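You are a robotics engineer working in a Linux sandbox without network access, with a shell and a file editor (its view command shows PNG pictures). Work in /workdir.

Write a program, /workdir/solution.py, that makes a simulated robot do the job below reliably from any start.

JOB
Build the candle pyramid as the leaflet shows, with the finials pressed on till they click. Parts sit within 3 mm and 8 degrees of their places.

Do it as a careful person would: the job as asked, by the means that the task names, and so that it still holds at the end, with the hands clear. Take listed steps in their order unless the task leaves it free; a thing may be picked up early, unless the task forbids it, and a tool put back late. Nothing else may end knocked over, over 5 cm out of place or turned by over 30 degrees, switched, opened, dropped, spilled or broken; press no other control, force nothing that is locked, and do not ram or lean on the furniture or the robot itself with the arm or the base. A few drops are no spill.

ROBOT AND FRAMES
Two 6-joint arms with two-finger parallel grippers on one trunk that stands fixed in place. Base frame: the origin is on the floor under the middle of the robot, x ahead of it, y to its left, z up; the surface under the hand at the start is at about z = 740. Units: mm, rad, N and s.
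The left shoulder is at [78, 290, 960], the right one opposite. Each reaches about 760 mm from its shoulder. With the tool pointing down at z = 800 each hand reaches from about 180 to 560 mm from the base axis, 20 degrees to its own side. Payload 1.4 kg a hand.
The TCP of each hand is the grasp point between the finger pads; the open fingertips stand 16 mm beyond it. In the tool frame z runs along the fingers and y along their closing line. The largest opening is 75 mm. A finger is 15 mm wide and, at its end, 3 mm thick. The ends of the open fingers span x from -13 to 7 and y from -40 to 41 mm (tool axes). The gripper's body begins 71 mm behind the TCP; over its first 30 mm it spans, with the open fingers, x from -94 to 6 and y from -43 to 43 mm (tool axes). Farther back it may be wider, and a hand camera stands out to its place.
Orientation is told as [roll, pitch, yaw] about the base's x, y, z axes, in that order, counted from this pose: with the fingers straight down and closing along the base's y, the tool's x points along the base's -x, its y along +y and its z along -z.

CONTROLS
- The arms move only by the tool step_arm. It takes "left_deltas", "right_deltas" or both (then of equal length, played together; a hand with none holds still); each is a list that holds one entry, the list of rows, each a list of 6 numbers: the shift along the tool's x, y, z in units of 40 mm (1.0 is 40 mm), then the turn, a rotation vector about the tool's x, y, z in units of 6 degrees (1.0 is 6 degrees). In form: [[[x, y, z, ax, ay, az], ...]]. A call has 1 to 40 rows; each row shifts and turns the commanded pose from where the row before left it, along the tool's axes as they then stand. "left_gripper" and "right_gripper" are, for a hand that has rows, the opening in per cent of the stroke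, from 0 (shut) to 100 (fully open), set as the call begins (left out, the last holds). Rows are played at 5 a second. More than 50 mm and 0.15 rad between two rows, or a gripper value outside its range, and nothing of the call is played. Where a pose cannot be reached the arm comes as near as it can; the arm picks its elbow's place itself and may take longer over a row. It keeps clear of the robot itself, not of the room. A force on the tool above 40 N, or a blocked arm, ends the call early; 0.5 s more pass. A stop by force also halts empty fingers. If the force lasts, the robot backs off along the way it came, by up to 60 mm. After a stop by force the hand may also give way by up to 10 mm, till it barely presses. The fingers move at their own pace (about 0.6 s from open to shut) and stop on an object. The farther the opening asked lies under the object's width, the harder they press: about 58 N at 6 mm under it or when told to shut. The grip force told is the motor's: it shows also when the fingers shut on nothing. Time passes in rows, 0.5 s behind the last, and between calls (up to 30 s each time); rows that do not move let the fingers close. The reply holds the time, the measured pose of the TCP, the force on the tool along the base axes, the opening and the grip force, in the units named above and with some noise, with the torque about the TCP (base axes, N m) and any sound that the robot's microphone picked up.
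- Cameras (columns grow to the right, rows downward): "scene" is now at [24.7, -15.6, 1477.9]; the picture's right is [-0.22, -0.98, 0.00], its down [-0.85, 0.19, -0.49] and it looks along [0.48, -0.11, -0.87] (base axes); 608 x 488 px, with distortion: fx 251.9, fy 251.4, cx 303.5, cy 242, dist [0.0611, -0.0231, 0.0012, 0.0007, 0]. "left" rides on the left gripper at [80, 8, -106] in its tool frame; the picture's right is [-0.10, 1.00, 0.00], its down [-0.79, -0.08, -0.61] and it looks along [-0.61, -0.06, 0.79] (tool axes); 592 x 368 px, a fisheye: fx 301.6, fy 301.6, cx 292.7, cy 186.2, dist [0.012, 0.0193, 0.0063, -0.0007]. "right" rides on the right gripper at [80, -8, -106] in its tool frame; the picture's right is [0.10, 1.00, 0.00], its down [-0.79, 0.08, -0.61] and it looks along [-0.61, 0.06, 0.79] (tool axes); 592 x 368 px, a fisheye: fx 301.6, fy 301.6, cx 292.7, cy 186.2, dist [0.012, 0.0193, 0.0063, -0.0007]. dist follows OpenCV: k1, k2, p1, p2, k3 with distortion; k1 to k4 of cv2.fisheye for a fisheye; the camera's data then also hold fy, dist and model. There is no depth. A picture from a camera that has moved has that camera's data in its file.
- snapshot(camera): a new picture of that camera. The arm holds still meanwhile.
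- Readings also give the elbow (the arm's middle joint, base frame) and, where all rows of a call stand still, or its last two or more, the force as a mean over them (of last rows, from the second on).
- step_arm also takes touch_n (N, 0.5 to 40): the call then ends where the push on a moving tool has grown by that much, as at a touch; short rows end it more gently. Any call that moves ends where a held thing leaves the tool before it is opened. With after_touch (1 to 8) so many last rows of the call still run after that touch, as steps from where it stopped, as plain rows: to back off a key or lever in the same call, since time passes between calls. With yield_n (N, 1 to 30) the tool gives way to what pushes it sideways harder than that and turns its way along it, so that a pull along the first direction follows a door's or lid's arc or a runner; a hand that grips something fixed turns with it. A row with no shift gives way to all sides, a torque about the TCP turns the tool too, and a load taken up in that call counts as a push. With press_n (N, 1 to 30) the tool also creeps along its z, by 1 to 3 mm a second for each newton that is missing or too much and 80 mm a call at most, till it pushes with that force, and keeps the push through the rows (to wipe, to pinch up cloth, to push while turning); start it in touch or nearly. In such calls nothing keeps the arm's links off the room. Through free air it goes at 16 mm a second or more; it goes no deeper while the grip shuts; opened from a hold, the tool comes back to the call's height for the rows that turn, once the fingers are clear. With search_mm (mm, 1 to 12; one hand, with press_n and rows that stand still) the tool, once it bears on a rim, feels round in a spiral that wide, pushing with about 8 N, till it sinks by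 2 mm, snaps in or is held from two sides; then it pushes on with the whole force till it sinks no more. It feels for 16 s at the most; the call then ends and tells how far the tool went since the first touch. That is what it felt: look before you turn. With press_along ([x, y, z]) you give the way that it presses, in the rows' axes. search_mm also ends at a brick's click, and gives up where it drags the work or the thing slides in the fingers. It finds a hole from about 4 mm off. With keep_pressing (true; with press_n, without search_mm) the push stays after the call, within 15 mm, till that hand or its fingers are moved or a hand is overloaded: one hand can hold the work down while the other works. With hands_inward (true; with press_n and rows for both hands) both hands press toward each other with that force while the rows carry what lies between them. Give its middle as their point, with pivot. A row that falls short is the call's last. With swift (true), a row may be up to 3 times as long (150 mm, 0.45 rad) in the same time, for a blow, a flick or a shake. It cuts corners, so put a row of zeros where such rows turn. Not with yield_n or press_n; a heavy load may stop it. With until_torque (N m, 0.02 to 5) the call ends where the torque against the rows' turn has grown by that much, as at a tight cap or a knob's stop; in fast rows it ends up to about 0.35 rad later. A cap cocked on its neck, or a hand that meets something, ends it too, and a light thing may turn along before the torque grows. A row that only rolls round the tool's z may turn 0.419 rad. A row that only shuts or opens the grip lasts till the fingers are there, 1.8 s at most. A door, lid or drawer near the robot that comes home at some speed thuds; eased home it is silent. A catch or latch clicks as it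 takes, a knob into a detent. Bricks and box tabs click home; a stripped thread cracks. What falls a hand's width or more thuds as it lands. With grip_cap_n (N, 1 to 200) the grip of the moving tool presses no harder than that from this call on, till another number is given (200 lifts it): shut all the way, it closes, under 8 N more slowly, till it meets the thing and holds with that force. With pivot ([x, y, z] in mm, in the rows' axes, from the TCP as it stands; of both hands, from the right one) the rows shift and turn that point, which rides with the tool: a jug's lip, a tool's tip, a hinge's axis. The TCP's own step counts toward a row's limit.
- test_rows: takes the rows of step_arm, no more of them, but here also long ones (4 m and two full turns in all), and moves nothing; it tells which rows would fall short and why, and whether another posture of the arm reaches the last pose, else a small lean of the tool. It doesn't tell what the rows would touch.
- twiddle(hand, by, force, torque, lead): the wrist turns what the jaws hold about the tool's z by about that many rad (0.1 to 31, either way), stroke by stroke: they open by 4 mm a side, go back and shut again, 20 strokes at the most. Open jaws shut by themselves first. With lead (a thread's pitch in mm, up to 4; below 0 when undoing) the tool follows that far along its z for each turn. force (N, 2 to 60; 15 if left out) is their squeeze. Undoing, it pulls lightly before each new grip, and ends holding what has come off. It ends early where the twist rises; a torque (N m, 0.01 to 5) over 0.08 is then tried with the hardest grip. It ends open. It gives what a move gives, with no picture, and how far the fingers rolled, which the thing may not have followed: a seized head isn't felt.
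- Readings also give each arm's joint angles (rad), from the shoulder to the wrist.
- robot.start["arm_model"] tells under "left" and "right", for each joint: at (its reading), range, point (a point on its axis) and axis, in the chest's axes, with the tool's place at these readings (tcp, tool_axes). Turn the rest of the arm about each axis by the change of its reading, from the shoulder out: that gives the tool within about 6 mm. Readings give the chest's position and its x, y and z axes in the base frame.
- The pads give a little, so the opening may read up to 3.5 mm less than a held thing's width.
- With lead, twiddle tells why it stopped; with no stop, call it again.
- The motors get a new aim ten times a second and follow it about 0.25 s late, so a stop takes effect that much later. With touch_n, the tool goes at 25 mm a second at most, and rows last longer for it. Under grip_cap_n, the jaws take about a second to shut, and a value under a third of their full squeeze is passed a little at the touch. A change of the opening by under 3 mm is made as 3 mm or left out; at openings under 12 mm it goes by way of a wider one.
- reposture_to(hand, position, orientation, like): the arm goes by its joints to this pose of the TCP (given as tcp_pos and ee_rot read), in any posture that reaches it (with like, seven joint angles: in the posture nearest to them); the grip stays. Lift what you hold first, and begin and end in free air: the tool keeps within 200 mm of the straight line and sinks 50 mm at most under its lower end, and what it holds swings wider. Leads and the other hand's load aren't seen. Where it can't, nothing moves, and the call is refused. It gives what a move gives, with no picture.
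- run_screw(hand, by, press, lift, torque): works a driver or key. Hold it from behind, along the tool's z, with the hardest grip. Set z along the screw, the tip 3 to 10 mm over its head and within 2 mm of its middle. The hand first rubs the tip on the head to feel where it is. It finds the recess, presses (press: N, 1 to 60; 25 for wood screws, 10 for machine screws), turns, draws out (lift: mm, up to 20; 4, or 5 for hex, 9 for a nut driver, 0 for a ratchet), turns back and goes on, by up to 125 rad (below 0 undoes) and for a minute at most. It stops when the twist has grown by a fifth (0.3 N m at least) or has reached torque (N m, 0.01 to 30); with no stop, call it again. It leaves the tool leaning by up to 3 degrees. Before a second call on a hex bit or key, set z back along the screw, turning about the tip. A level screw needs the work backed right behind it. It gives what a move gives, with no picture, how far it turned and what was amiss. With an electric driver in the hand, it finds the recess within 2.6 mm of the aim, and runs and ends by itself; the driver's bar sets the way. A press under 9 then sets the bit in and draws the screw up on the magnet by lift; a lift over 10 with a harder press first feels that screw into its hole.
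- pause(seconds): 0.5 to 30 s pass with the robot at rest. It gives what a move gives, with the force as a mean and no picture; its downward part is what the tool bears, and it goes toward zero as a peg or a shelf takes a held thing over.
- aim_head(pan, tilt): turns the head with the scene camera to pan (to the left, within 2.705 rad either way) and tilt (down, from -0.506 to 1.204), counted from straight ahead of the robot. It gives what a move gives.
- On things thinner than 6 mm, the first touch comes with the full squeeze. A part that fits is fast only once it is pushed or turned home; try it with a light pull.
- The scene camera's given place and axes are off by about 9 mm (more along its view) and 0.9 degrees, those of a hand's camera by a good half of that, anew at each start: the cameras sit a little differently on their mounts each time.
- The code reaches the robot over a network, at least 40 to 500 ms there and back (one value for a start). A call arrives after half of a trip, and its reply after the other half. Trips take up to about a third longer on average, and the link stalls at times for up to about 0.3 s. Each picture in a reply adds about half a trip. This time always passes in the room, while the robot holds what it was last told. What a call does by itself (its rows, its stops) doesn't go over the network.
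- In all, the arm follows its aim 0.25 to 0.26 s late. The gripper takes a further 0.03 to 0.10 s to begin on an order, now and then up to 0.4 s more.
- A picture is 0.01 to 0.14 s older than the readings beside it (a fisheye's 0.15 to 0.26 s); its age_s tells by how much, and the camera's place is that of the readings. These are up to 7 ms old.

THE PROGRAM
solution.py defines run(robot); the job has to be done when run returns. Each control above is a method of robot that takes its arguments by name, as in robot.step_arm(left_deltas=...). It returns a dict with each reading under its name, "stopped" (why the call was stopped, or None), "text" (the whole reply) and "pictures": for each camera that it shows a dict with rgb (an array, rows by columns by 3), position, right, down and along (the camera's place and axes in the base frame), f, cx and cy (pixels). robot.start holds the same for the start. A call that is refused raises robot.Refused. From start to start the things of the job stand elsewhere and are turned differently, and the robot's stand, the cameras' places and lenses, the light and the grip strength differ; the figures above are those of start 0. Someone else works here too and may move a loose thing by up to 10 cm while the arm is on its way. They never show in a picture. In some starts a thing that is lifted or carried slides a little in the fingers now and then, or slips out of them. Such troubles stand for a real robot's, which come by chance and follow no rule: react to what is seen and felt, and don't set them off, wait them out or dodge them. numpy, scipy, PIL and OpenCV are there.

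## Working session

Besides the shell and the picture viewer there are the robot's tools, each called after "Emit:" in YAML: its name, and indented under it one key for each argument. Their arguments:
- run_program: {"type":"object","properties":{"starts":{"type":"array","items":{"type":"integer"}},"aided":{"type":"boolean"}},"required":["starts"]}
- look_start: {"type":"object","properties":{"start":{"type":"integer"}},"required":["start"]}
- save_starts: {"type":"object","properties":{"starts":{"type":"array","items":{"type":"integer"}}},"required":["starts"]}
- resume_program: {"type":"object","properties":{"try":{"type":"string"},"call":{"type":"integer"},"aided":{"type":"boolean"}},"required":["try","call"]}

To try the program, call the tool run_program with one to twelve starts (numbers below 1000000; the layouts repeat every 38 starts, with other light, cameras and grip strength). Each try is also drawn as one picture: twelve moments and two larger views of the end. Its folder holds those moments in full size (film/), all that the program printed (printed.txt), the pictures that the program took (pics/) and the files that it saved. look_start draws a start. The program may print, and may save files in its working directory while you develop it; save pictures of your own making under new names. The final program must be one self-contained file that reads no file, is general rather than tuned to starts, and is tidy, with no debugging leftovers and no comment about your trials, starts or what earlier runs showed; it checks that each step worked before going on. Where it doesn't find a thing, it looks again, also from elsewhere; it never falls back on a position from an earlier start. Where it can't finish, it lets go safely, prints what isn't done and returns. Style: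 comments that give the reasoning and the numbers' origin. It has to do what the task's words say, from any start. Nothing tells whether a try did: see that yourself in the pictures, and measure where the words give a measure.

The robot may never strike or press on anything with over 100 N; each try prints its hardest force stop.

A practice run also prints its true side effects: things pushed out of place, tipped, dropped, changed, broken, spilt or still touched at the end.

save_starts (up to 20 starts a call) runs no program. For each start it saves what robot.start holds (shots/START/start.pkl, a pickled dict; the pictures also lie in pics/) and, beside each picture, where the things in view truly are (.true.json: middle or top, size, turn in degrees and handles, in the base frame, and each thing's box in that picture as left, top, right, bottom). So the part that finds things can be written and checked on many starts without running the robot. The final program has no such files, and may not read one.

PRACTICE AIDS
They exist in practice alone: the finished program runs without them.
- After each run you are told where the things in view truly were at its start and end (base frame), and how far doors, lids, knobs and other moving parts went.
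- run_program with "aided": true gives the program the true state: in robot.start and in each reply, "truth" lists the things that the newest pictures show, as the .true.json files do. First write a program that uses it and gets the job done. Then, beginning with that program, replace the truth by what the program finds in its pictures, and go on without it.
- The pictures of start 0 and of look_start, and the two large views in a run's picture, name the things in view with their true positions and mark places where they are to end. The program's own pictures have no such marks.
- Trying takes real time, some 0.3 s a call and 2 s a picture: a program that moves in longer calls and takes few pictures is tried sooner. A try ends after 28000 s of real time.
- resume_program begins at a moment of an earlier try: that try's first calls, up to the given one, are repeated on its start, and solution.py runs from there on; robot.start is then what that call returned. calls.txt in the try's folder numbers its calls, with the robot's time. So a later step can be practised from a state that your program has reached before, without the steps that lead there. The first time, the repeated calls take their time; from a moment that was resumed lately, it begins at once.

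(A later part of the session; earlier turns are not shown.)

```bash
cd /workdir && cat src/p4*.py
```

```text
# ---------------------------------------------------------------- arms

# Lengths and ranges follow from the robot's arm model. The joints are, in this order: swivel,
# shoulder, elbow, wrist, sideways wrist and roll, signed so that both arms are alike.
LINKS, KINK = np.array([264.0, np.hypot(60, 245), 74.0]), np.arctan2(60, 245)
TOOL = np.array([44.0, 0.0, 166.4])
LOWEST = np.array([-2.0, -1.535, KINK + 0.1, -1.535, -1.535, -2.059])
HIGHEST = np.array([2.0, 2.059, 3.0, 1.535, 1.535, 2.059])


def slopes(angles):
    """How far upper arm, forearm and wrist link lean from straight up."""
    return np.cumsum(angles[..., 1:4], -1) - [0, KINK, 0]


def skeleton(angles):
    """The elbow and the two wrist joints, counted from the arm's root."""
    out, up = (np.cumsum(LINKS * part(slopes(angles)), -1)[..., None] for part in (np.sin, np.cos))
    return (20 + out) * level(angles[..., :1]) + up * UP


def tool_pose(angles):
    rotation = turn_z(angles[..., 0]) @ turn_y(slopes(angles)[..., 2]) @ turn_x(angles[..., 4]) @ turn_z(angles[..., 5])
    return frame(skeleton(angles)[..., 2, :] + rotation @ TOOL, rotation)


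def tool_angles(pose):
    """The inverse of tool_pose. Out of reach, the elbow comes out straight, which is past its range."""
    joint = pose[..., :3, 3] - pose[..., :3, :3] @ TOOL
    swivel = bearing(joint)
    rest = turn_z(-swivel) @ pose[..., :3, :3]
    slope = np.arctan2(rest[..., 0, 2], rest[..., 2, 2]) % (2 * np.pi)
    out = np.hypot(joint[..., 0], joint[..., 1]) - 20 - LINKS[2] * np.sin(slope)
    up = joint[..., 2] - LINKS[2] * np.cos(slope)
    bend = np.arccos(np.clip((out ** 2 + up ** 2 - LINKS[:2] @ LINKS[:2]) / (2 * LINKS[0] * LINKS[1]), -1, 1))
    shoulder = np.arctan2(out, up) - np.arctan2(LINKS[1] * np.sin(bend), LINKS[0] + LINKS[1] * np.cos(bend))
    return np.stack([swivel, shoulder, bend + KINK, slope - shoulder - bend - KINK,
                     -np.arcsin(rest[..., 1, 2].clip(-1, 1)), np.arctan2(rest[..., 1, 0], rest[..., 1, 1])], -1)


def leeway(angles):
    """How far the joints are from the ends of their ranges, at the least."""
    return np.minimum(angles - LOWEST, HIGHEST - angles).min(-1)


def weight_levers(angles):
    """About how the hand's weight loads each joint, scaled to a range of order one."""
    sines = np.sin(slopes(angles))
    wrist = (LINKS[2] + 80 * np.cos(angles[..., 4])) * sines[..., 2]
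    elbow = wrist + LINKS[1] * sines[..., 1]
    shoulder = elbow + LINKS[0] * sines[..., 0]
    sideways = np.sin(angles[..., 4]) * np.cos(slopes(angles)[..., 2])
    return np.stack([0 * wrist, (shoulder - 350) / 400, elbow / 250 - 1, wrist / 150, sideways, 0 * wrist], -1)


def between(start, end, count):
    return start + (end - start) * np.arange(1, count + 1)[:, None] / count


def strides(start, end, length, angle):
    """How many steps of at most that length and turn the tool needs between two sets of joint angles."""
    poses = tool_pose(np.linspace(start, end, 7))
    steps = twist_of(inverse(poses[:-1]) @ poses[1:]).reshape(-1, 2, 3)
    return int((6 * np.linalg.norm(steps, axis=2) / [length, angle]).max()) + 1


class Calibration:
    """What an arm's readings get wrong, as numbers in units of their usual size."""
    SIZES = np.r_[np.array([1.5, 1.5, 1.5, 4, 2.5, 3]) * DEG,   # zero of each joint
                  np.full(4, 0.7 * DEG),                        # sag of the four loaded joints
                  np.full(3, 0.001),                            # play of the wrist's joints
                  12, 12, 5,                                    # place of the arm's root
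                  sigmas(1, 3, 0.25, 0.1)]                      # the tool, where its camera sees it
    USUAL_PLAY = np.array([3.3, 0, 0, 2.2, 2.2, 1.5]) / 1000

    def __init__(self, side, numbers):
        self.numbers = numbers
        self.zeros, sag, play, root, seat = np.split(numbers * self.SIZES, [6, 10, 13, 16])
        self.sag, self.play = np.r_[0, sag, 0], self.USUAL_PLAY + np.r_[0, 0, 0, play]
        self.root, self.seat = root + [60, 300 * side, 960], twist(seat)

    def pose(self, angles):
        return shifted(tool_pose(angles + self.zeros + self.sag * weight_levers(angles)), self.root) @ self.seat

    def angles(self, pose):
        true = tool_angles(shifted(pose @ inverse(self.seat), -self.root))
        angles = true - self.zeros
        angles -= self.sag * weight_levers(angles - self.sag * weight_levers(angles))
        return np.where(true[..., 2:3] > KINK + 1e-3, angles, true)


class Stopped(Trouble):
    """The robot ended a move before its last row."""


class Arm(Node):
    """One arm. As a node it is the true pose of its tool, as well as that is known.

    A joint moves only while its aim leads it by more than its friction allows. So a joint that
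    is to move gets that lead, and one that is to stay gets too little, which locks it. What is
    read is the motor, which has play; so a locked motor is still held to a known side of its play.
    """
    STIFFNESS = np.array([80, 80, 80, 10, 10, 10]) * 1000.0     # N mm / rad, from pushes on the bench
    HOLD = np.array([0.6, 0, 0, 0.25, 0.5, 0.5])                # of the friction; weight does it for the others
    LOADED = np.array([0, 0.88, 0.7, 0.3, 0, 0])                # how friction grows with the weight's lever
    SCATTER = 0.6                                               # mm by which the robot misses each new aim

    def __init__(self, robot, name):
        super().__init__(np.eye(4), sigmas(2.5, 2, 0.3, 0.3))
        self.robot, self.name, self.side = robot, name, 1 if name == "left" else -1
        self.calibration = Calibration(self.side, np.zeros(len(Calibration.SIZES)))
        # The camera's nominal seat, as the robot's description gives it.
        self.mount = frame([80, 8 * self.side, -106], turn_z((90 + 5.6 * self.side) * DEG) @ turn_x(-37.66 * DEG))
        self.fingers = [Thing(shape, np.eye(4), FIXED, self) for shape in FINGERS]
        self.hand = self.fingers + [Thing(PALM, np.eye(4), FIXED, self)]
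        self.parked = np.array([0.7 * self.side, 0.1, 1.65, 1.2, 0, 0])
        self.held, self.heard = None, ""
        self.trim = np.eye(4)
        self.sense = np.ones(6)     # to which side of its play each motor is held
        # For each joint: the lead at which it rests unloaded, and the further lead that friction takes.
        self.leads = np.c_[np.zeros(6), [0.0135, 0.026, 0.019, 0.022, 0.022, 0.017]]
        self.doubt = np.tile(np.diag([0.005, 0.005]) ** 2, (6, 1, 1))
        self.read(robot.start)
        self.aim = self.motors

    def motors_in(self, reply):
        """The joint readings, sharpened with the tool's pose, which is told in finer steps."""
        told, flip = reply[self.name + "_joint angles"], -self.side
        angles = np.array([flip * told[0], told[1], told[3], told[4], flip * (told[5] - np.pi / 2), flip * told[6]])
        rotation = Rotation.from_euler("xyz", reply[self.name + "_ee_rot"]).as_matrix() @ attitude(0, 0)
        pose = frame(np.subtract(reply[self.name + "_tcp_pos"], [60, 300 * self.side, 960]), rotation)
        misfits = twist_of(inverse(pose) @ tool_pose(angles + 1e-5 * np.eye(7, 6))) / np.repeat([0.1, 0.001], 3)
        rates = np.r_[(misfits[:6] - misfits[6]).T / 1e-5, np.eye(6) / 0.0006]
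        return angles - np.linalg.lstsq(rates, np.r_[misfits[6], np.zeros(6)], rcond=None)[0]

    def read(self, reply):
        self.motors = self.motors_in(reply)
        self.opening = reply[self.name + "_opening"]
        for side, finger in zip((-1, 1), self.fingers):
            finger.local = frame([0, side * self.opening / 2, 0])
        self.local = self.pose_at(self.angles)

    @property
    def angles(self):
        return self.motors - self.calibration.play * self.sense

    def pose_at(self, angles):
        pose = self.calibration.pose(angles)
        return frame(pose[..., :3, 3] + self.trim[:3, 3], self.trim[:3, :3] @ pose[..., :3, :3])

    def angles_at(self, pose):
        return self.calibration.angles(frame(pose[..., :3, 3] - self.trim[:3, 3], self.trim[:3, :3].T @ pose[..., :3, :3]))

    def keep_trim(self):
        """Keeps what a look has changed in the tool's pose, for the moves near here."""
        plain = self.calibration.pose(self.angles)
        self.trim = frame(self.local[:3, 3] - plain[:3, 3], self.local[:3, :3] @ plain[:3, :3].T)

    def drop_trim(self):
        self.trim = np.eye(4)
        self.local = self.pose_at(self.angles)

    def rates(self, point):
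        """How a point that rides with the tool moves with each joint, in mm / rad."""
        places = moved(self.pose_at(self.angles + 1e-5 * np.eye(6)), moved(inverse(self.pose), point)[None])
        return (places[:, 0] - point).T / 1e-5

    def play(self, aims, opening=None):
        """Sends aims for the joints as rows, split where a row would be over the robot's limits."""
        rows = [self.aim]
        for aim in np.clip(aims, LOWEST + 0.003, HIGHEST - 0.003):
            rows.extend(between(rows[-1], aim, strides(rows[-1], aim, 48, 0.145)))
        poses = tool_pose(np.array(rows))
        deltas = (twist_of(inverse(poses[:-1]) @ poses[1:]) / np.repeat([40, 6 * DEG], 3)).round(7)
        grip = {} if opening is None else {self.name + "_gripper": float(np.clip(opening / 0.75, 0, 100))}
        for first in range(0, len(deltas), 40):
            reply = self.robot.step_arm(**{self.name + "_deltas": [deltas[first:first + 40].tolist()]}, **grip)
            self.heard += reply["text"].lower()
            if reply["stopped"] or "as far as the arm can" in reply["text"]:
                self.read(reply)
                self.aim = self.motors.copy()
                self.doubt[:, 0, 0] += 0.03 ** 2
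                raise Stopped(f"the {self.name} arm stopped: {reply['stopped'] or 'a row fell short'}")
        self.aim = rows[-1]
        self.read(reply)

    def scatter(self):
        """By how much each joint misses: its share of the robot's scatter, and its own stick and slip."""
        steps = tool_angles(shifted(tool_pose(self.angles), 0.01 * np.eye(3))) - self.angles
        return np.hypot(np.linalg.norm(steps, axis=0) * self.SCATTER / 0.01, 0.0015)

    def follow(self, path, opening=None, learn=True):
        """Moves the joints through a path, a row to each point. Contact would spoil the learning."""
        start = here = self.angles
        rest, hold, way, aims = self.leads[:, 0], self.HOLD * self.sense, np.zeros(6), []
        for goal in path:
            way = np.where(np.abs(goal - here) > 0.001, np.sign(goal - here), way)
            here = np.where(way * (goal - here) > 0, goal, here)
            friction = self.leads[:, 1] * self.loading(here)
            if not aims:
                # A first row takes up the play and most of the friction, so that all joints set off together.
                aims.append(start + rest + friction * np.where(way, 0.75 * way, hold))
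            aims.append(here + rest + friction * np.where(way, way, hold))
        self.play(aims + [aims[-1], here + rest + friction * hold], opening)
        self.doubt += np.diag([0.002, 0.003]) ** 2 * (np.abs(here - start).max() + 0.03)
        if learn:
            self.learn(aims[-1], way * self.loading(here))

    def loading(self, angles):
        return 1 + self.LOADED * weight_levers(angles)

    def learn(self, aim, way):
        """A Kalman step on the leads of the joints that have just been sent that way."""
        scatter = self.scatter()
        for joint in np.flatnonzero(way):
            rate = np.array([1, way[joint]])
            gain = self.doubt[joint] @ rate / (rate @ self.doubt[joint] @ rate + scatter[joint] ** 2)
            self.leads[joint] += gain * (aim[joint] - self.angles[joint] - rate @ self.leads[joint])
            self.doubt[joint] -= np.outer(gain, rate @ self.doubt[joint])

    def sweep(self, goal, opening=None):
        """Moves briskly to a set of joint angles. There the motors are held the way they bear the hand's weight."""
        start = self.angles
        heights = moved(tool_pose(goal + self.calibration.zeros + 1e-3 * np.eye(7, 6)), np.array([[-25, 0, -100]]))[:, 0, 2]
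        self.sense = np.where(heights[:6] > heights[6] - 1e-9, 1, -1)
        shares = np.cumsum([0.35, 0.7] + [1] * max(strides(start, goal, 36, 0.11) - 2, 0) + [0.65, 0.3, 0.1])
        self.follow(start + (goal - start) * shares[:, None] / shares[-1], opening)

    def glide(self, goal, stride=10.0, **options):
        """Moves the tool in a straight line, by that many mm a row, and eases in at the end."""
        step = twist_of(inverse(self.pose) @ goal)
        shares = np.cumsum([1] * int(max(np.linalg.norm(step[:3]) / stride, np.linalg.norm(step[3:]) / 0.05)) + [0.7, 0.3])
        path = self.angles_at(self.pose @ np.array([twist(step * share / shares[-1]) for share in shares]))
        if leeway(path).min() < -0.01:
            raise Trouble(f"the {self.name} arm does not reach")
        self.follow(path, **options)

    def settle(self, goal, point, within, along=1.3, askew=1.2 * DEG):
        """Nudges the tool till a point that rides with it is within so many mm of where the goal puts it.

        Along the shoulder's arc it may be off by more, since the shoulder is what lowers it in the end.
        """
        point, boost = moved(inverse(self.pose), point), np.zeros(6)
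        for attempt in range(14):
            miss = moved(goal, point) - moved(self.pose, point)
            tilt = turn_vector(self.pose[:3, :3] @ goal[:3, :3].T)
            if attempt < 8 and (np.linalg.norm(tilt) > 1.3 * askew or np.linalg.norm(miss) > 6):
                self.follow(between(self.angles, self.angles_at(goal), 3))
                continue
            arc = unit(self.rates(moved(self.pose, point))[:, 1])
            if np.linalg.norm(np.cross(miss, arc)) < within and abs(miss @ arc) < max(within, along):
                break
            step, before = self.nudge(goal, moved(self.pose, point), within, along, askew), self.angles
            self.follow(between(before, before + step + np.sign(step) * boost, 2))
            boost = np.where(np.abs(self.angles - before) < 0.0007, boost + 0.0008, 0) * (step != 0)
        note("    settle", attempt, miss, tilt / DEG)  #DEV

    def nudge(self, goal, point, within, along, askew):
        """The step of the shoulder and two more joints that mends the miss with the least scatter and tilt."""
        miss, rates = moved(goal @ inverse(self.pose), point) - point, self.rates(point)
        tilt, arc = turn_vector(self.pose[:3, :3] @ goal[:3, :3].T), unit(rates[:, 1])
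        axes = turn_vector(self.pose_at(self.angles + 1e-5 * np.eye(6))[:, :3, :3] @ self.pose[:3, :3].T) / 1e-5
        levers = np.linalg.norm(np.cross(rates.T, arc), axis=1)
        scatter, choices = self.scatter() * np.hypot(levers, 0.3 * arc @ rates), []
        for pair in itertools.combinations((0, 2, 3, 4, 5), 2):
            step = np.zeros(6)
            step[[1, *pair]] = np.linalg.lstsq(rates[:, [1, *pair]], miss, rcond=1e-6)[0]
            step[np.abs(step) * levers < 0.6 * within] = 0
            rest = (miss - rates @ step) @ arc
            step[1] = rest / np.linalg.norm(rates[:, 1])
            cost = (scatter[step != 0] ** 2).sum() + ((miss - rates @ step) ** 2).sum()
            cost += (np.linalg.norm(tilt + step @ axes) / askew) ** 4
            step[1] *= abs(rest) > 0.7 * along
            choices.append((cost, np.sign(step) * np.maximum(np.abs(step), 0.0011)))
        return min(choices, key=lambda choice: choice[0])[1]

    def dip(self, depth, point):
        """Lowers the point by the shoulder alone, since one joint cannot stray from its arc."""
        self.follow(between(self.angles, self.angles - np.eye(6)[1] * depth / self.rates(point)[2, 1], 3), learn=False)

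    def grip(self, opening):
        self.play([self.aim] * 4, opening)

    def push(self, force, point):
        """Pushes straight down at a point with that force, through the joints' stiffness."""
        torques = self.rates(point).T @ (-force * UP)
        lead = torques / self.STIFFNESS
        friction = self.leads[:, 1] * self.loading(self.angles)
        aim = self.motors + self.leads[:, 0] + lead + np.clip(lead, -friction, friction)
        self.play(between(self.aim, aim, 4))
```

```bash
cd /workdir && cat src/p3*.py
```

```text
# ---------------------------------------------------------------- pictures

def sample(image, pixels):
    """The image between its pixels, at an array of (column, row) pairs with three axes."""
    return cv2.remap(image, pixels.astype(np.float32), None, cv2.INTER_CUBIC, borderMode=cv2.BORDER_REPLICATE)


class View(Node):
    """One picture, as a node at its camera. Its screens are the hands, as they stood at the time."""

    def __init__(self, picture, local, slack, parent=None):
        super().__init__(local, slack, parent)
        self.rgb = np.asarray(picture["rgb"], np.uint8)
        self.size = np.array(self.rgb.shape[1::-1])
        self.focal = np.array([picture["f"], picture.get("fy", picture["f"])])
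        self.centre = np.array([picture["cx"], picture["cy"]])
        self.lens, self.fisheye = picture["dist"], picture["model"] == "fisheye"
        self.bench, self.shade, self.screens = np.array([-0.14, -0.17, 4.35]), np.zeros((1, 1), np.float32), []
        self.balance()

    def screen_with(self, things):
        self.screens = [Thing(thing.shape, inverse(self.pose) @ thing.pose, FIXED, self) for thing in things]

    def clear_of(self, things):
        """A mask of the pixels that none of the things covers."""
        mask = np.ones(self.rgb.shape[:2], np.uint8)
        for thing in things:
            pose = inverse(self.pose) @ thing.pose
            for points in thing.shape.skins:
                points = moved(pose, points)
                if (points[:, 2] > 0).sum() > 2:
                    cv2.fillConvexPoly(mask, cv2.convexHull(np.int32(self.pixels(points[points[:, 2] > 0]) + 0.5)), 0)
        return cv2.erode(mask, np.ones((5, 5)), borderValue=0)

    def pixels(self, points):
        """Where points, given in the camera's frame, are in the picture."""
        k = self.lens
        if self.fisheye:
            off_axis = np.hypot(points[..., 0], points[..., 1]) + 1e-9
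            angle = np.arctan2(off_axis, points[..., 2]).clip(None, 1.6)
            u = angle ** 2
            flat = points[..., :2] * (angle * np.polyval([*k[::-1], 1], u) / off_axis)[..., None]
        else:
            x, y = np.moveaxis(points[..., :2] / points[..., 2:].clip(1), -1, 0)
            u = (x * x + y * y).clip(None, 3.5)
            gain = np.polyval([k[4], k[1], k[0], 1], u)
            flat = np.stack([x * gain + 2 * k[2] * x * y + k[3] * (u + 2 * x * x),
                             y * gain + 2 * k[3] * x * y + k[2] * (u + 2 * y * y)], -1)
        return flat * self.focal + self.centre

    def project(self, points):
        return self.pixels(moved(inverse(self.pose), points))

    def shows(self, pixels, border=3):
        return ((pixels > border) & (pixels < self.size - 1 - border)).all(-1)

    def tints(self):
        """For each pixel the three numbers of its colour, and how much shade lies on the bench near it."""
        red, green, blue = cv2.split(cv2.GaussianBlur(self.rgb.astype(np.float32), (0, 0), 0.8) + 3)
        return cv2.merge([np.log(red / green), np.log(blue / green), np.log((red + green + blue) / 3),
                          cv2.resize(self.shade, red.shape[::-1])])

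    def balance(self):
        """Finds the bench's tint in this picture, starting from the usual one, and the shade on it."""
        tints = self.tints()[2::4, 2::4]
        for width in (0.10, 0.06, 0.04):
            near = np.linalg.norm(tints[..., :2] - self.bench[:2], axis=2) < width
            if near.mean() > 0.02:
                self.bench = np.r_[np.median(tints[near, :2], 0), np.percentile(tints[near, 2], 70)]
        near = np.linalg.norm(tints[..., :2] - self.bench[:2], axis=2) < 0.12
        total, weight = (cv2.GaussianBlur(near * value, (0, 0), 2.5) for value in (self.bench[2] - tints[..., 2], 1.0))
        self.shade = np.float32(total / (weight + 0.05)).clip(0)

    def likeness(self, colour, tints=None):
        """How well each pixel goes with the colour, lit or shaded, from 0 to 1."""
        model, tints = np.float32(COLOURS[colour]), self.tints() if tints is None else tints
        off = tints[..., :3] - np.float32(self.bench) - model[:3]
        off[..., 2] += np.clip(-off[..., 2], 0, tints[..., 3])
        return 1 / (1 + (((off / model[3:]) ** 2).sum(-1) / 6) ** 3)

    def contrast(self):
        """Brightness and two colour differences, since shading changes the latter less."""
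        mix = np.float32([[1 / 3, 1 / 3, 1 / 3], [1, -1, 0], [0.35, 0.35, -0.7]])
        return cv2.GaussianBlur(cv2.transform(self.rgb.astype(np.float32), mix), (0, 0), 0.6)


class Fit:
    """Lays a shape's outline over the edges in a picture.

    It leaves the pose in the camera's frame, the information matrix of that pose, and the
    quality: about the share of the outline that has an edge with the right colour inside.
    """
    EDGE_NOISE = 0.7    # px; well over one edge's scatter, as neighbouring points err alike
    SHADED = 165.0      # so near the camera a thing is under the hand, too dark to show its colour
    FEWEST = 12

    def __init__(self, view, shape, guess, covariance, screens):
        self.view, self.shape, self.guess, self.pose, self.screens = view, shape, guess, guess, screens
        self.contrast, self.tints = view.contrast(), view.tints()
        self.covariance = covariance + 1e-10 * np.eye(6)
        self.information, self.pull = np.zeros((6, 6)), np.zeros(6)
        self.quality = 0.0
        if self.draw() and self.search(1.0) > 6 and self.draw():
            self.search(0.25)
        for reach in (3.0, 2.0, 1.5):
            if not self.draw():
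                return
            self.refine(reach)

    def draw(self):
        """Works out the visible outline in pixels and how a twist of the shape moves it."""
        view, pose = self.view, self.pose
        spacing = 2.5 * np.linalg.norm(moved(pose, self.shape.middle)) / view.focal[0]
        rows = self.shape.outline(inverse(pose)[:3, 3], spacing)
        whole = max(len(rows), 1)
        rows = rows[view.shows(view.pixels(moved(pose, rows[:, :3])))]
        for shape, into in self.screens:
            rows = rows[~shape.hides(moved(into @ pose, rows[:, :3]), into[:3, 3], 1.0)]
        self.count, self.share = len(rows), len(rows) / whole
        points = rows[:, :3]
        self.pixels = view.pixels(moved(pose, points))
        by_shift = (view.pixels(moved(pose, points[:, None] + 0.01 * np.eye(3))) - self.pixels[:, None]) / 0.01
        by_shift = by_shift.transpose(0, 2, 1)
        self.flow = np.concatenate([by_shift, np.cross(points[:, None], by_shift)], -1)
        along, out = (np.einsum("nij,nj->ni", by_shift, rows[:, k:k + 3]) for k in (3, 6))
        across = unit(along[:, ::-1] * [1, -1])
        self.normals = across * np.sign((across * out).sum(1, keepdims=True))
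        # Spinning a turned part about its own axis leaves its outline where it is.
        self.flow[np.abs(np.cross(points, rows[:, 6:9])[:, 2]) < 1e-6, :, 5] = 0
        self.colours = rows[:, 9].astype(int)
        return self.count >= self.FEWEST

    def search(self, scale):
        """Tries many poses, ever closer around the best ones; returns how far in px it looked."""
        pick = slice(None, None, self.count // 160 + 1)
        pixels, normals, colours = self.pixels[pick], self.normals[pick], self.colours[pick]
        root = np.linalg.cholesky(self.covariance) * scale
        flow = self.flow[pick] @ root
        spread, axes = np.linalg.eigh(np.einsum("nij,nik->jk", flow, flow) / len(flow))
        spread, flow = np.sqrt(spread.clip(1e-9)), np.float32(flow @ axes)
        if spread.max() < 0.6:
            return 0
        low = np.maximum(pixels.min(0) - 4 * spread.max() - 8, 0).astype(int)
        high = np.minimum(pixels.max(0) + 4 * spread.max() + 8, self.view.size).astype(int)
        window = np.s_[low[1]:high[1], low[0]:high[0]]
        contrast = self.contrast[window]
        dx, dy = (cv2.Sobel(contrast, -1, *order, scale=1 / 8) for order in ((1, 0), (0, 1)))
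        edges = [self.strength(np.linalg.norm(dx * np.float32(x) + dy * np.float32(y), axis=2), contrast[..., 0])
                 for x, y, _ in level(np.arange(8) * np.pi / 8)]
        edges = [np.maximum(edge - 0.6 * edges[k - 4], 0) for k, edge in enumerate(edges)]
        kinds, kind = np.unique(colours, return_inverse=True)
        fills = [self.view.likeness(COLOUR_NAMES[k], self.tints[window]) for k in kinds]
        slant = np.round(bearing(normals) * 8 / np.pi).astype(int) % 8
        random = np.random.default_rng(0)
        best, blur, width = np.zeros((1, 6)), np.clip(spread.max() / 3, 1, 8), np.full(6, 1.4)
        while blur > 0.6:
            size = np.ones((int(blur) // 2 * 2 + 1,) * 2)
            maps = np.stack([cv2.GaussianBlur(cv2.dilate(edge, size), (0, 0), 0.7 * blur) for edge in edges]
                            + [cv2.GaussianBlur(fill, (0, 0), 0.7 * blur) for fill in fills])

            def read(layer, at):
                at = np.clip(at + np.float32(0.5 - low), 0, np.float32(high - low - 1)).astype(np.int32)
                return maps[layer, at[..., 1], at[..., 0]].mean(1)

            for _ in range(2):
                tries = np.r_[best, best[random.integers(len(best), size=600)] + random.normal(size=(600, 6)) * width]
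                at = np.float32(pixels) + (flow @ np.float32(tries.T)).transpose(2, 0, 1)
                step = np.float32(normals * (1 + 0.6 * blur))
                score = read(slant, at) + 0.8 * read(8 + kind, at - step) - 0.5 * read(8 + kind, at + step)
                best = tries[np.argsort(0.004 * (tries ** 2).sum(1) - score)[:8]]
                width = np.minimum(0.7 * blur / spread, 0.5)
            blur /= 1.8
        self.pose = self.pose @ twist(root @ axes @ (best[0] * (spread > 0.3)))
        return spread.max()

    @staticmethod
    def strength(slope, brightness):
        """From 0 to 1; half at a step per px of about three times the grain."""
        ratio = (slope / (1.5 + 0.03 * brightness)) ** 2
        return ratio / (1 + ratio)

    def refine(self, reach):
        """One robust least-squares step toward the nearest clear edges within the reach (px)."""
        offsets = np.arange(-4.5, 4.6, 0.5)
        spots = self.pixels[:, None] + offsets[:, None] * self.normals[:, None]
        sideways = (self.normals[:, ::-1] * [1, -1])[:, None]
        strips = np.mean([sample(self.contrast, spots + sideways * s) for s in (-0.9, 0, 0.9)], 0)
        slope = np.linalg.norm(strips[:, 2:] - strips[:, :-2], axis=2)
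        before, here, after, offsets = slope[:, :-2], slope[:, 1:-1], slope[:, 2:], offsets[2:-2]
        merit = here * ((here >= before) & (here > after)) * np.exp(-(offsets / reach) ** 2 / 2)
        peak = np.arange(self.count), merit.argmax(1)
        bend = np.minimum(before + after - 2 * here, -1e-6)
        self.gaps = offsets[peak[1]] + ((before - after) / bend)[peak].clip(-1, 1) / 4
        inside = sample(self.tints, (self.pixels + (self.gaps[:, None].clip(-1, 1) - 1.8) * self.normals)[:, None])[:, 0]
        fill = np.zeros(self.count)
        for k in np.unique(self.colours):
            fill[self.colours == k] = self.view.likeness(COLOUR_NAMES[k], inside[self.colours == k])
        if np.linalg.norm(moved(self.pose, self.shape.middle)) < self.SHADED:
            fill = 0.6 + 0.4 * fill
        clear = self.strength(here[peak], strips[:, 9, 0]) * (merit[peak] > 0)
        # A seventh unknown lets the whole outline swell, as blur and gloss make it do.
        rates = np.c_[np.einsum("ni,nij->nj", self.normals, self.flow), np.ones(self.count)]
        prior = np.zeros((7, 7))
        prior[:6, :6], prior[6, 6] = np.linalg.inv(self.covariance), 1 / 0.3 ** 2
        drift, step = np.r_[twist_of(inverse(self.guess) @ self.pose), 0], np.zeros(7)
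        for _ in range(4):
            self.weights = clear * (0.3 + 0.7 * fill) / (1 + ((self.gaps - rates @ step) / (0.4 * reach)) ** 4)
            weighted = rates.T * self.weights / self.EDGE_NOISE ** 2
            step = np.linalg.solve(weighted @ rates + prior, weighted @ self.gaps - prior @ drift)
        normal, pull = weighted @ rates, weighted @ (self.gaps - rates[:, :6] @ step[:6])
        swell = normal[:6, 6] / (normal[6, 6] + prior[6, 6])
        self.information, self.pull = normal[:6, :6] - np.outer(swell, normal[6, :6]), pull[:6] - swell * pull[6]
        self.pose = self.pose @ twist(step[:6])
        close = clear / (1 + (self.gaps - rates @ step) ** 4)
        self.quality = (close * (0.25 + 0.75 * fill)).mean()


def screens_of(view, thing, others):
    """What may hide some of the thing, each shape with the camera's pose in its frame."""
    eye, sight = view.place, thing.middle - view.place
    screens = []
    for other in others + view.screens:
        middle = other.middle - eye
        share = np.clip(middle @ sight / (sight @ sight), 0, 1)
        if other is not thing and np.linalg.norm(middle - share * sight) < other.shape.reach + share * thing.shape.reach:
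            screens.append((other.shape, inverse(other.pose) @ view.pose))
    return screens


def unhidden(points, eye, others):
    """The share of the points that can be seen from the eye."""
    seen, sight = np.ones(len(points), bool), points.mean(0) - eye
    for other in others:
        if np.linalg.norm(np.cross(other.middle - eye, unit(sight))) < other.shape.reach + np.ptp(points, axis=0).max():
            into = inverse(other.pose)
            seen &= ~other.shape.hides(moved(into, points), moved(into, eye), 0.5)
    return seen.mean()


def visible(view, thing, others):
    """The share of the thing that the view should show."""
    points = thing.shape.skin[::len(thing.shape.skin) // 30 + 1]
    points = moved(inverse(view.pose) @ thing.pose, points)
    seen = view.shows(view.pixels(points), 6)
    for shape, into in screens_of(view, thing, others) if seen.any() else ():
        seen &= ~shape.hides(moved(into, points), into[:3, 3], -0.5)
    return seen.mean()


GOOD = 0.42


def measure(pairs, others):
    """Fits each (view, thing) pair in turn and lets all nodes that they hang on take up the misfit.

    This is a Kalman filter over the nodes' slack. It returns the fits; poor ones change nothing.
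    """
    nodes = list(dict.fromkeys(node for view, thing in pairs for node in view.chain() + thing.chain()))
    covariance = np.diag(np.ravel([node.slack for node in nodes]) ** 2)
    fits = []
    for view, thing in pairs:
        into = inverse(thing.pose)
        rates = np.hstack([adjoint(into @ node.slack_frame()) * ((node in thing.chain()) - (node in view.chain()))
                           for node in nodes])
        spread = rates @ covariance @ rates.T
        fit = Fit(view, thing.shape, inverse(into @ view.pose), spread, screens_of(view, thing, others))
        fits.append(fit)
        if fit.quality > GOOD:
            gain = covariance @ rates.T @ np.linalg.inv(np.eye(6) + fit.information @ spread)
            steps = gain @ (fit.information @ twist_of(inverse(fit.guess) @ fit.pose) + fit.pull)
            covariance = covariance - gain @ fit.information @ rates @ covariance
            covariance = (covariance + covariance.T) / 2
            for node, step in zip(nodes, steps.reshape(-1, 6)):
                node.adjust(step)
    return fits


GRID_STEP = 4.0
GRID = np.stack(np.meshgrid(np.arange(120, 900, GRID_STEP), np.arange(-520, 580, GRID_STEP), TABLE, indexing="ij"), -1)[:, :, 0]


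def probes(shape, pose):
    """Points in a posed shape and points beside it, as rows of (point, number of its colour, weight)."""
    random, count = np.random.default_rng(0), max(40, int(shape.reach))
    points = random.uniform(shape.skin.min(0), shape.skin.max(0), (40 * count, 3))
    depths = np.array([solid.distance(points) for solid in shape.solids])
    within = np.flatnonzero(depths.min(0) < 0)[:count]
    colours = np.array([COLOUR_NAMES.index(solid.colour) for solid in shape.solids])[depths.argmin(0)[within]]
    inside, skin = moved(pose, points[within]), moved(pose, shape.skin)
    around = random.uniform(skin.min(0) - 16, skin.max(0) + 16, (15 * count, 3))[:, :2]
    around = around[np.abs(cKDTree(skin[:, :2]).query(around)[0] - 13) < 3][:count]
    nearest = cKDTree(inside[:, :2]).query(around, 8)[1][np.arange(len(around)), np.arange(len(around)) % 8]
    return np.r_[np.c_[inside, colours, np.full(len(inside), 1 / len(inside))],
                 np.c_[around, inside[nearest, 2], colours[nearest], np.full(len(around), -1 / len(around))]]


class Evidence:
    """How well several pictures agree on a colour in the space over the bench, known things left out."""

    def __init__(self, views, known):
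        self.views, self.layers, self.likenesses = views, {}, {}
        self.masks = [np.float32(view.clear_of(view.screens + known)) for view in views]

    def slices(self, colour, height):
        """For each picture, over the grid at that height: the likeness where it is seen, and whether it is."""
        if colour not in self.likenesses:
            self.likenesses[colour] = [cv2.merge([view.likeness(colour) * mask, mask])
                                       for view, mask in zip(self.views, self.masks)]
        return np.array([cv2.remap(image, np.float32(view.project(GRID + UP * height)), None, cv2.INTER_LINEAR)
                         for view, image in zip(self.views, self.likenesses[colour])])

    def layer(self, colour, height):
        if (colour, height) not in self.layers:
            total = self.slices(colour, height).sum(0)
            self.layers[colour, height] = total[..., 0] / (total[..., 1] + 0.1 * len(self.views))
        return self.layers[colour, height]

    def likely_poses(self, shape, rests):
        """The places where the colours go best with the shape in one of its resting poses, best first."""
        poses, scores = [], []
        for rest in rests:
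            period = 360 if tilt_of(rest) > 0.1 else 360 // shape.repeats if shape.repeats == 2 else 1
            rows = probes(shape, rest)
            for rotation in turn_z(np.arange(0, period, 30 if shape.reach < 45 else 10) * DEG):
                cells = np.round(rows[:, :3] @ rotation.T / GRID_STEP).astype(int)[:, :2]
                poses.append(frame(rotation=rotation) @ rest)
                scores.append(sum(np.float32(weight) * np.roll(self.layer(COLOUR_NAMES[int(colour)], 10 * max(round(z / 10), 1) - 1),
                                                   -cell, (0, 1)) for cell, (z, colour, weight) in zip(cells, rows[:, 2:])))
        best, which = np.max(scores, 0), np.argmax(scores, 0)
        peaks = np.argwhere((best == ndimage.maximum_filter(best, 7)) & (best > max(0.1, 0.3 * best.max())))
        return [(best[i, j], shifted(poses[which[i, j]], GRID[i, j])) for i, j in sorted(peaks, key=lambda at: -best[tuple(at)])]
```

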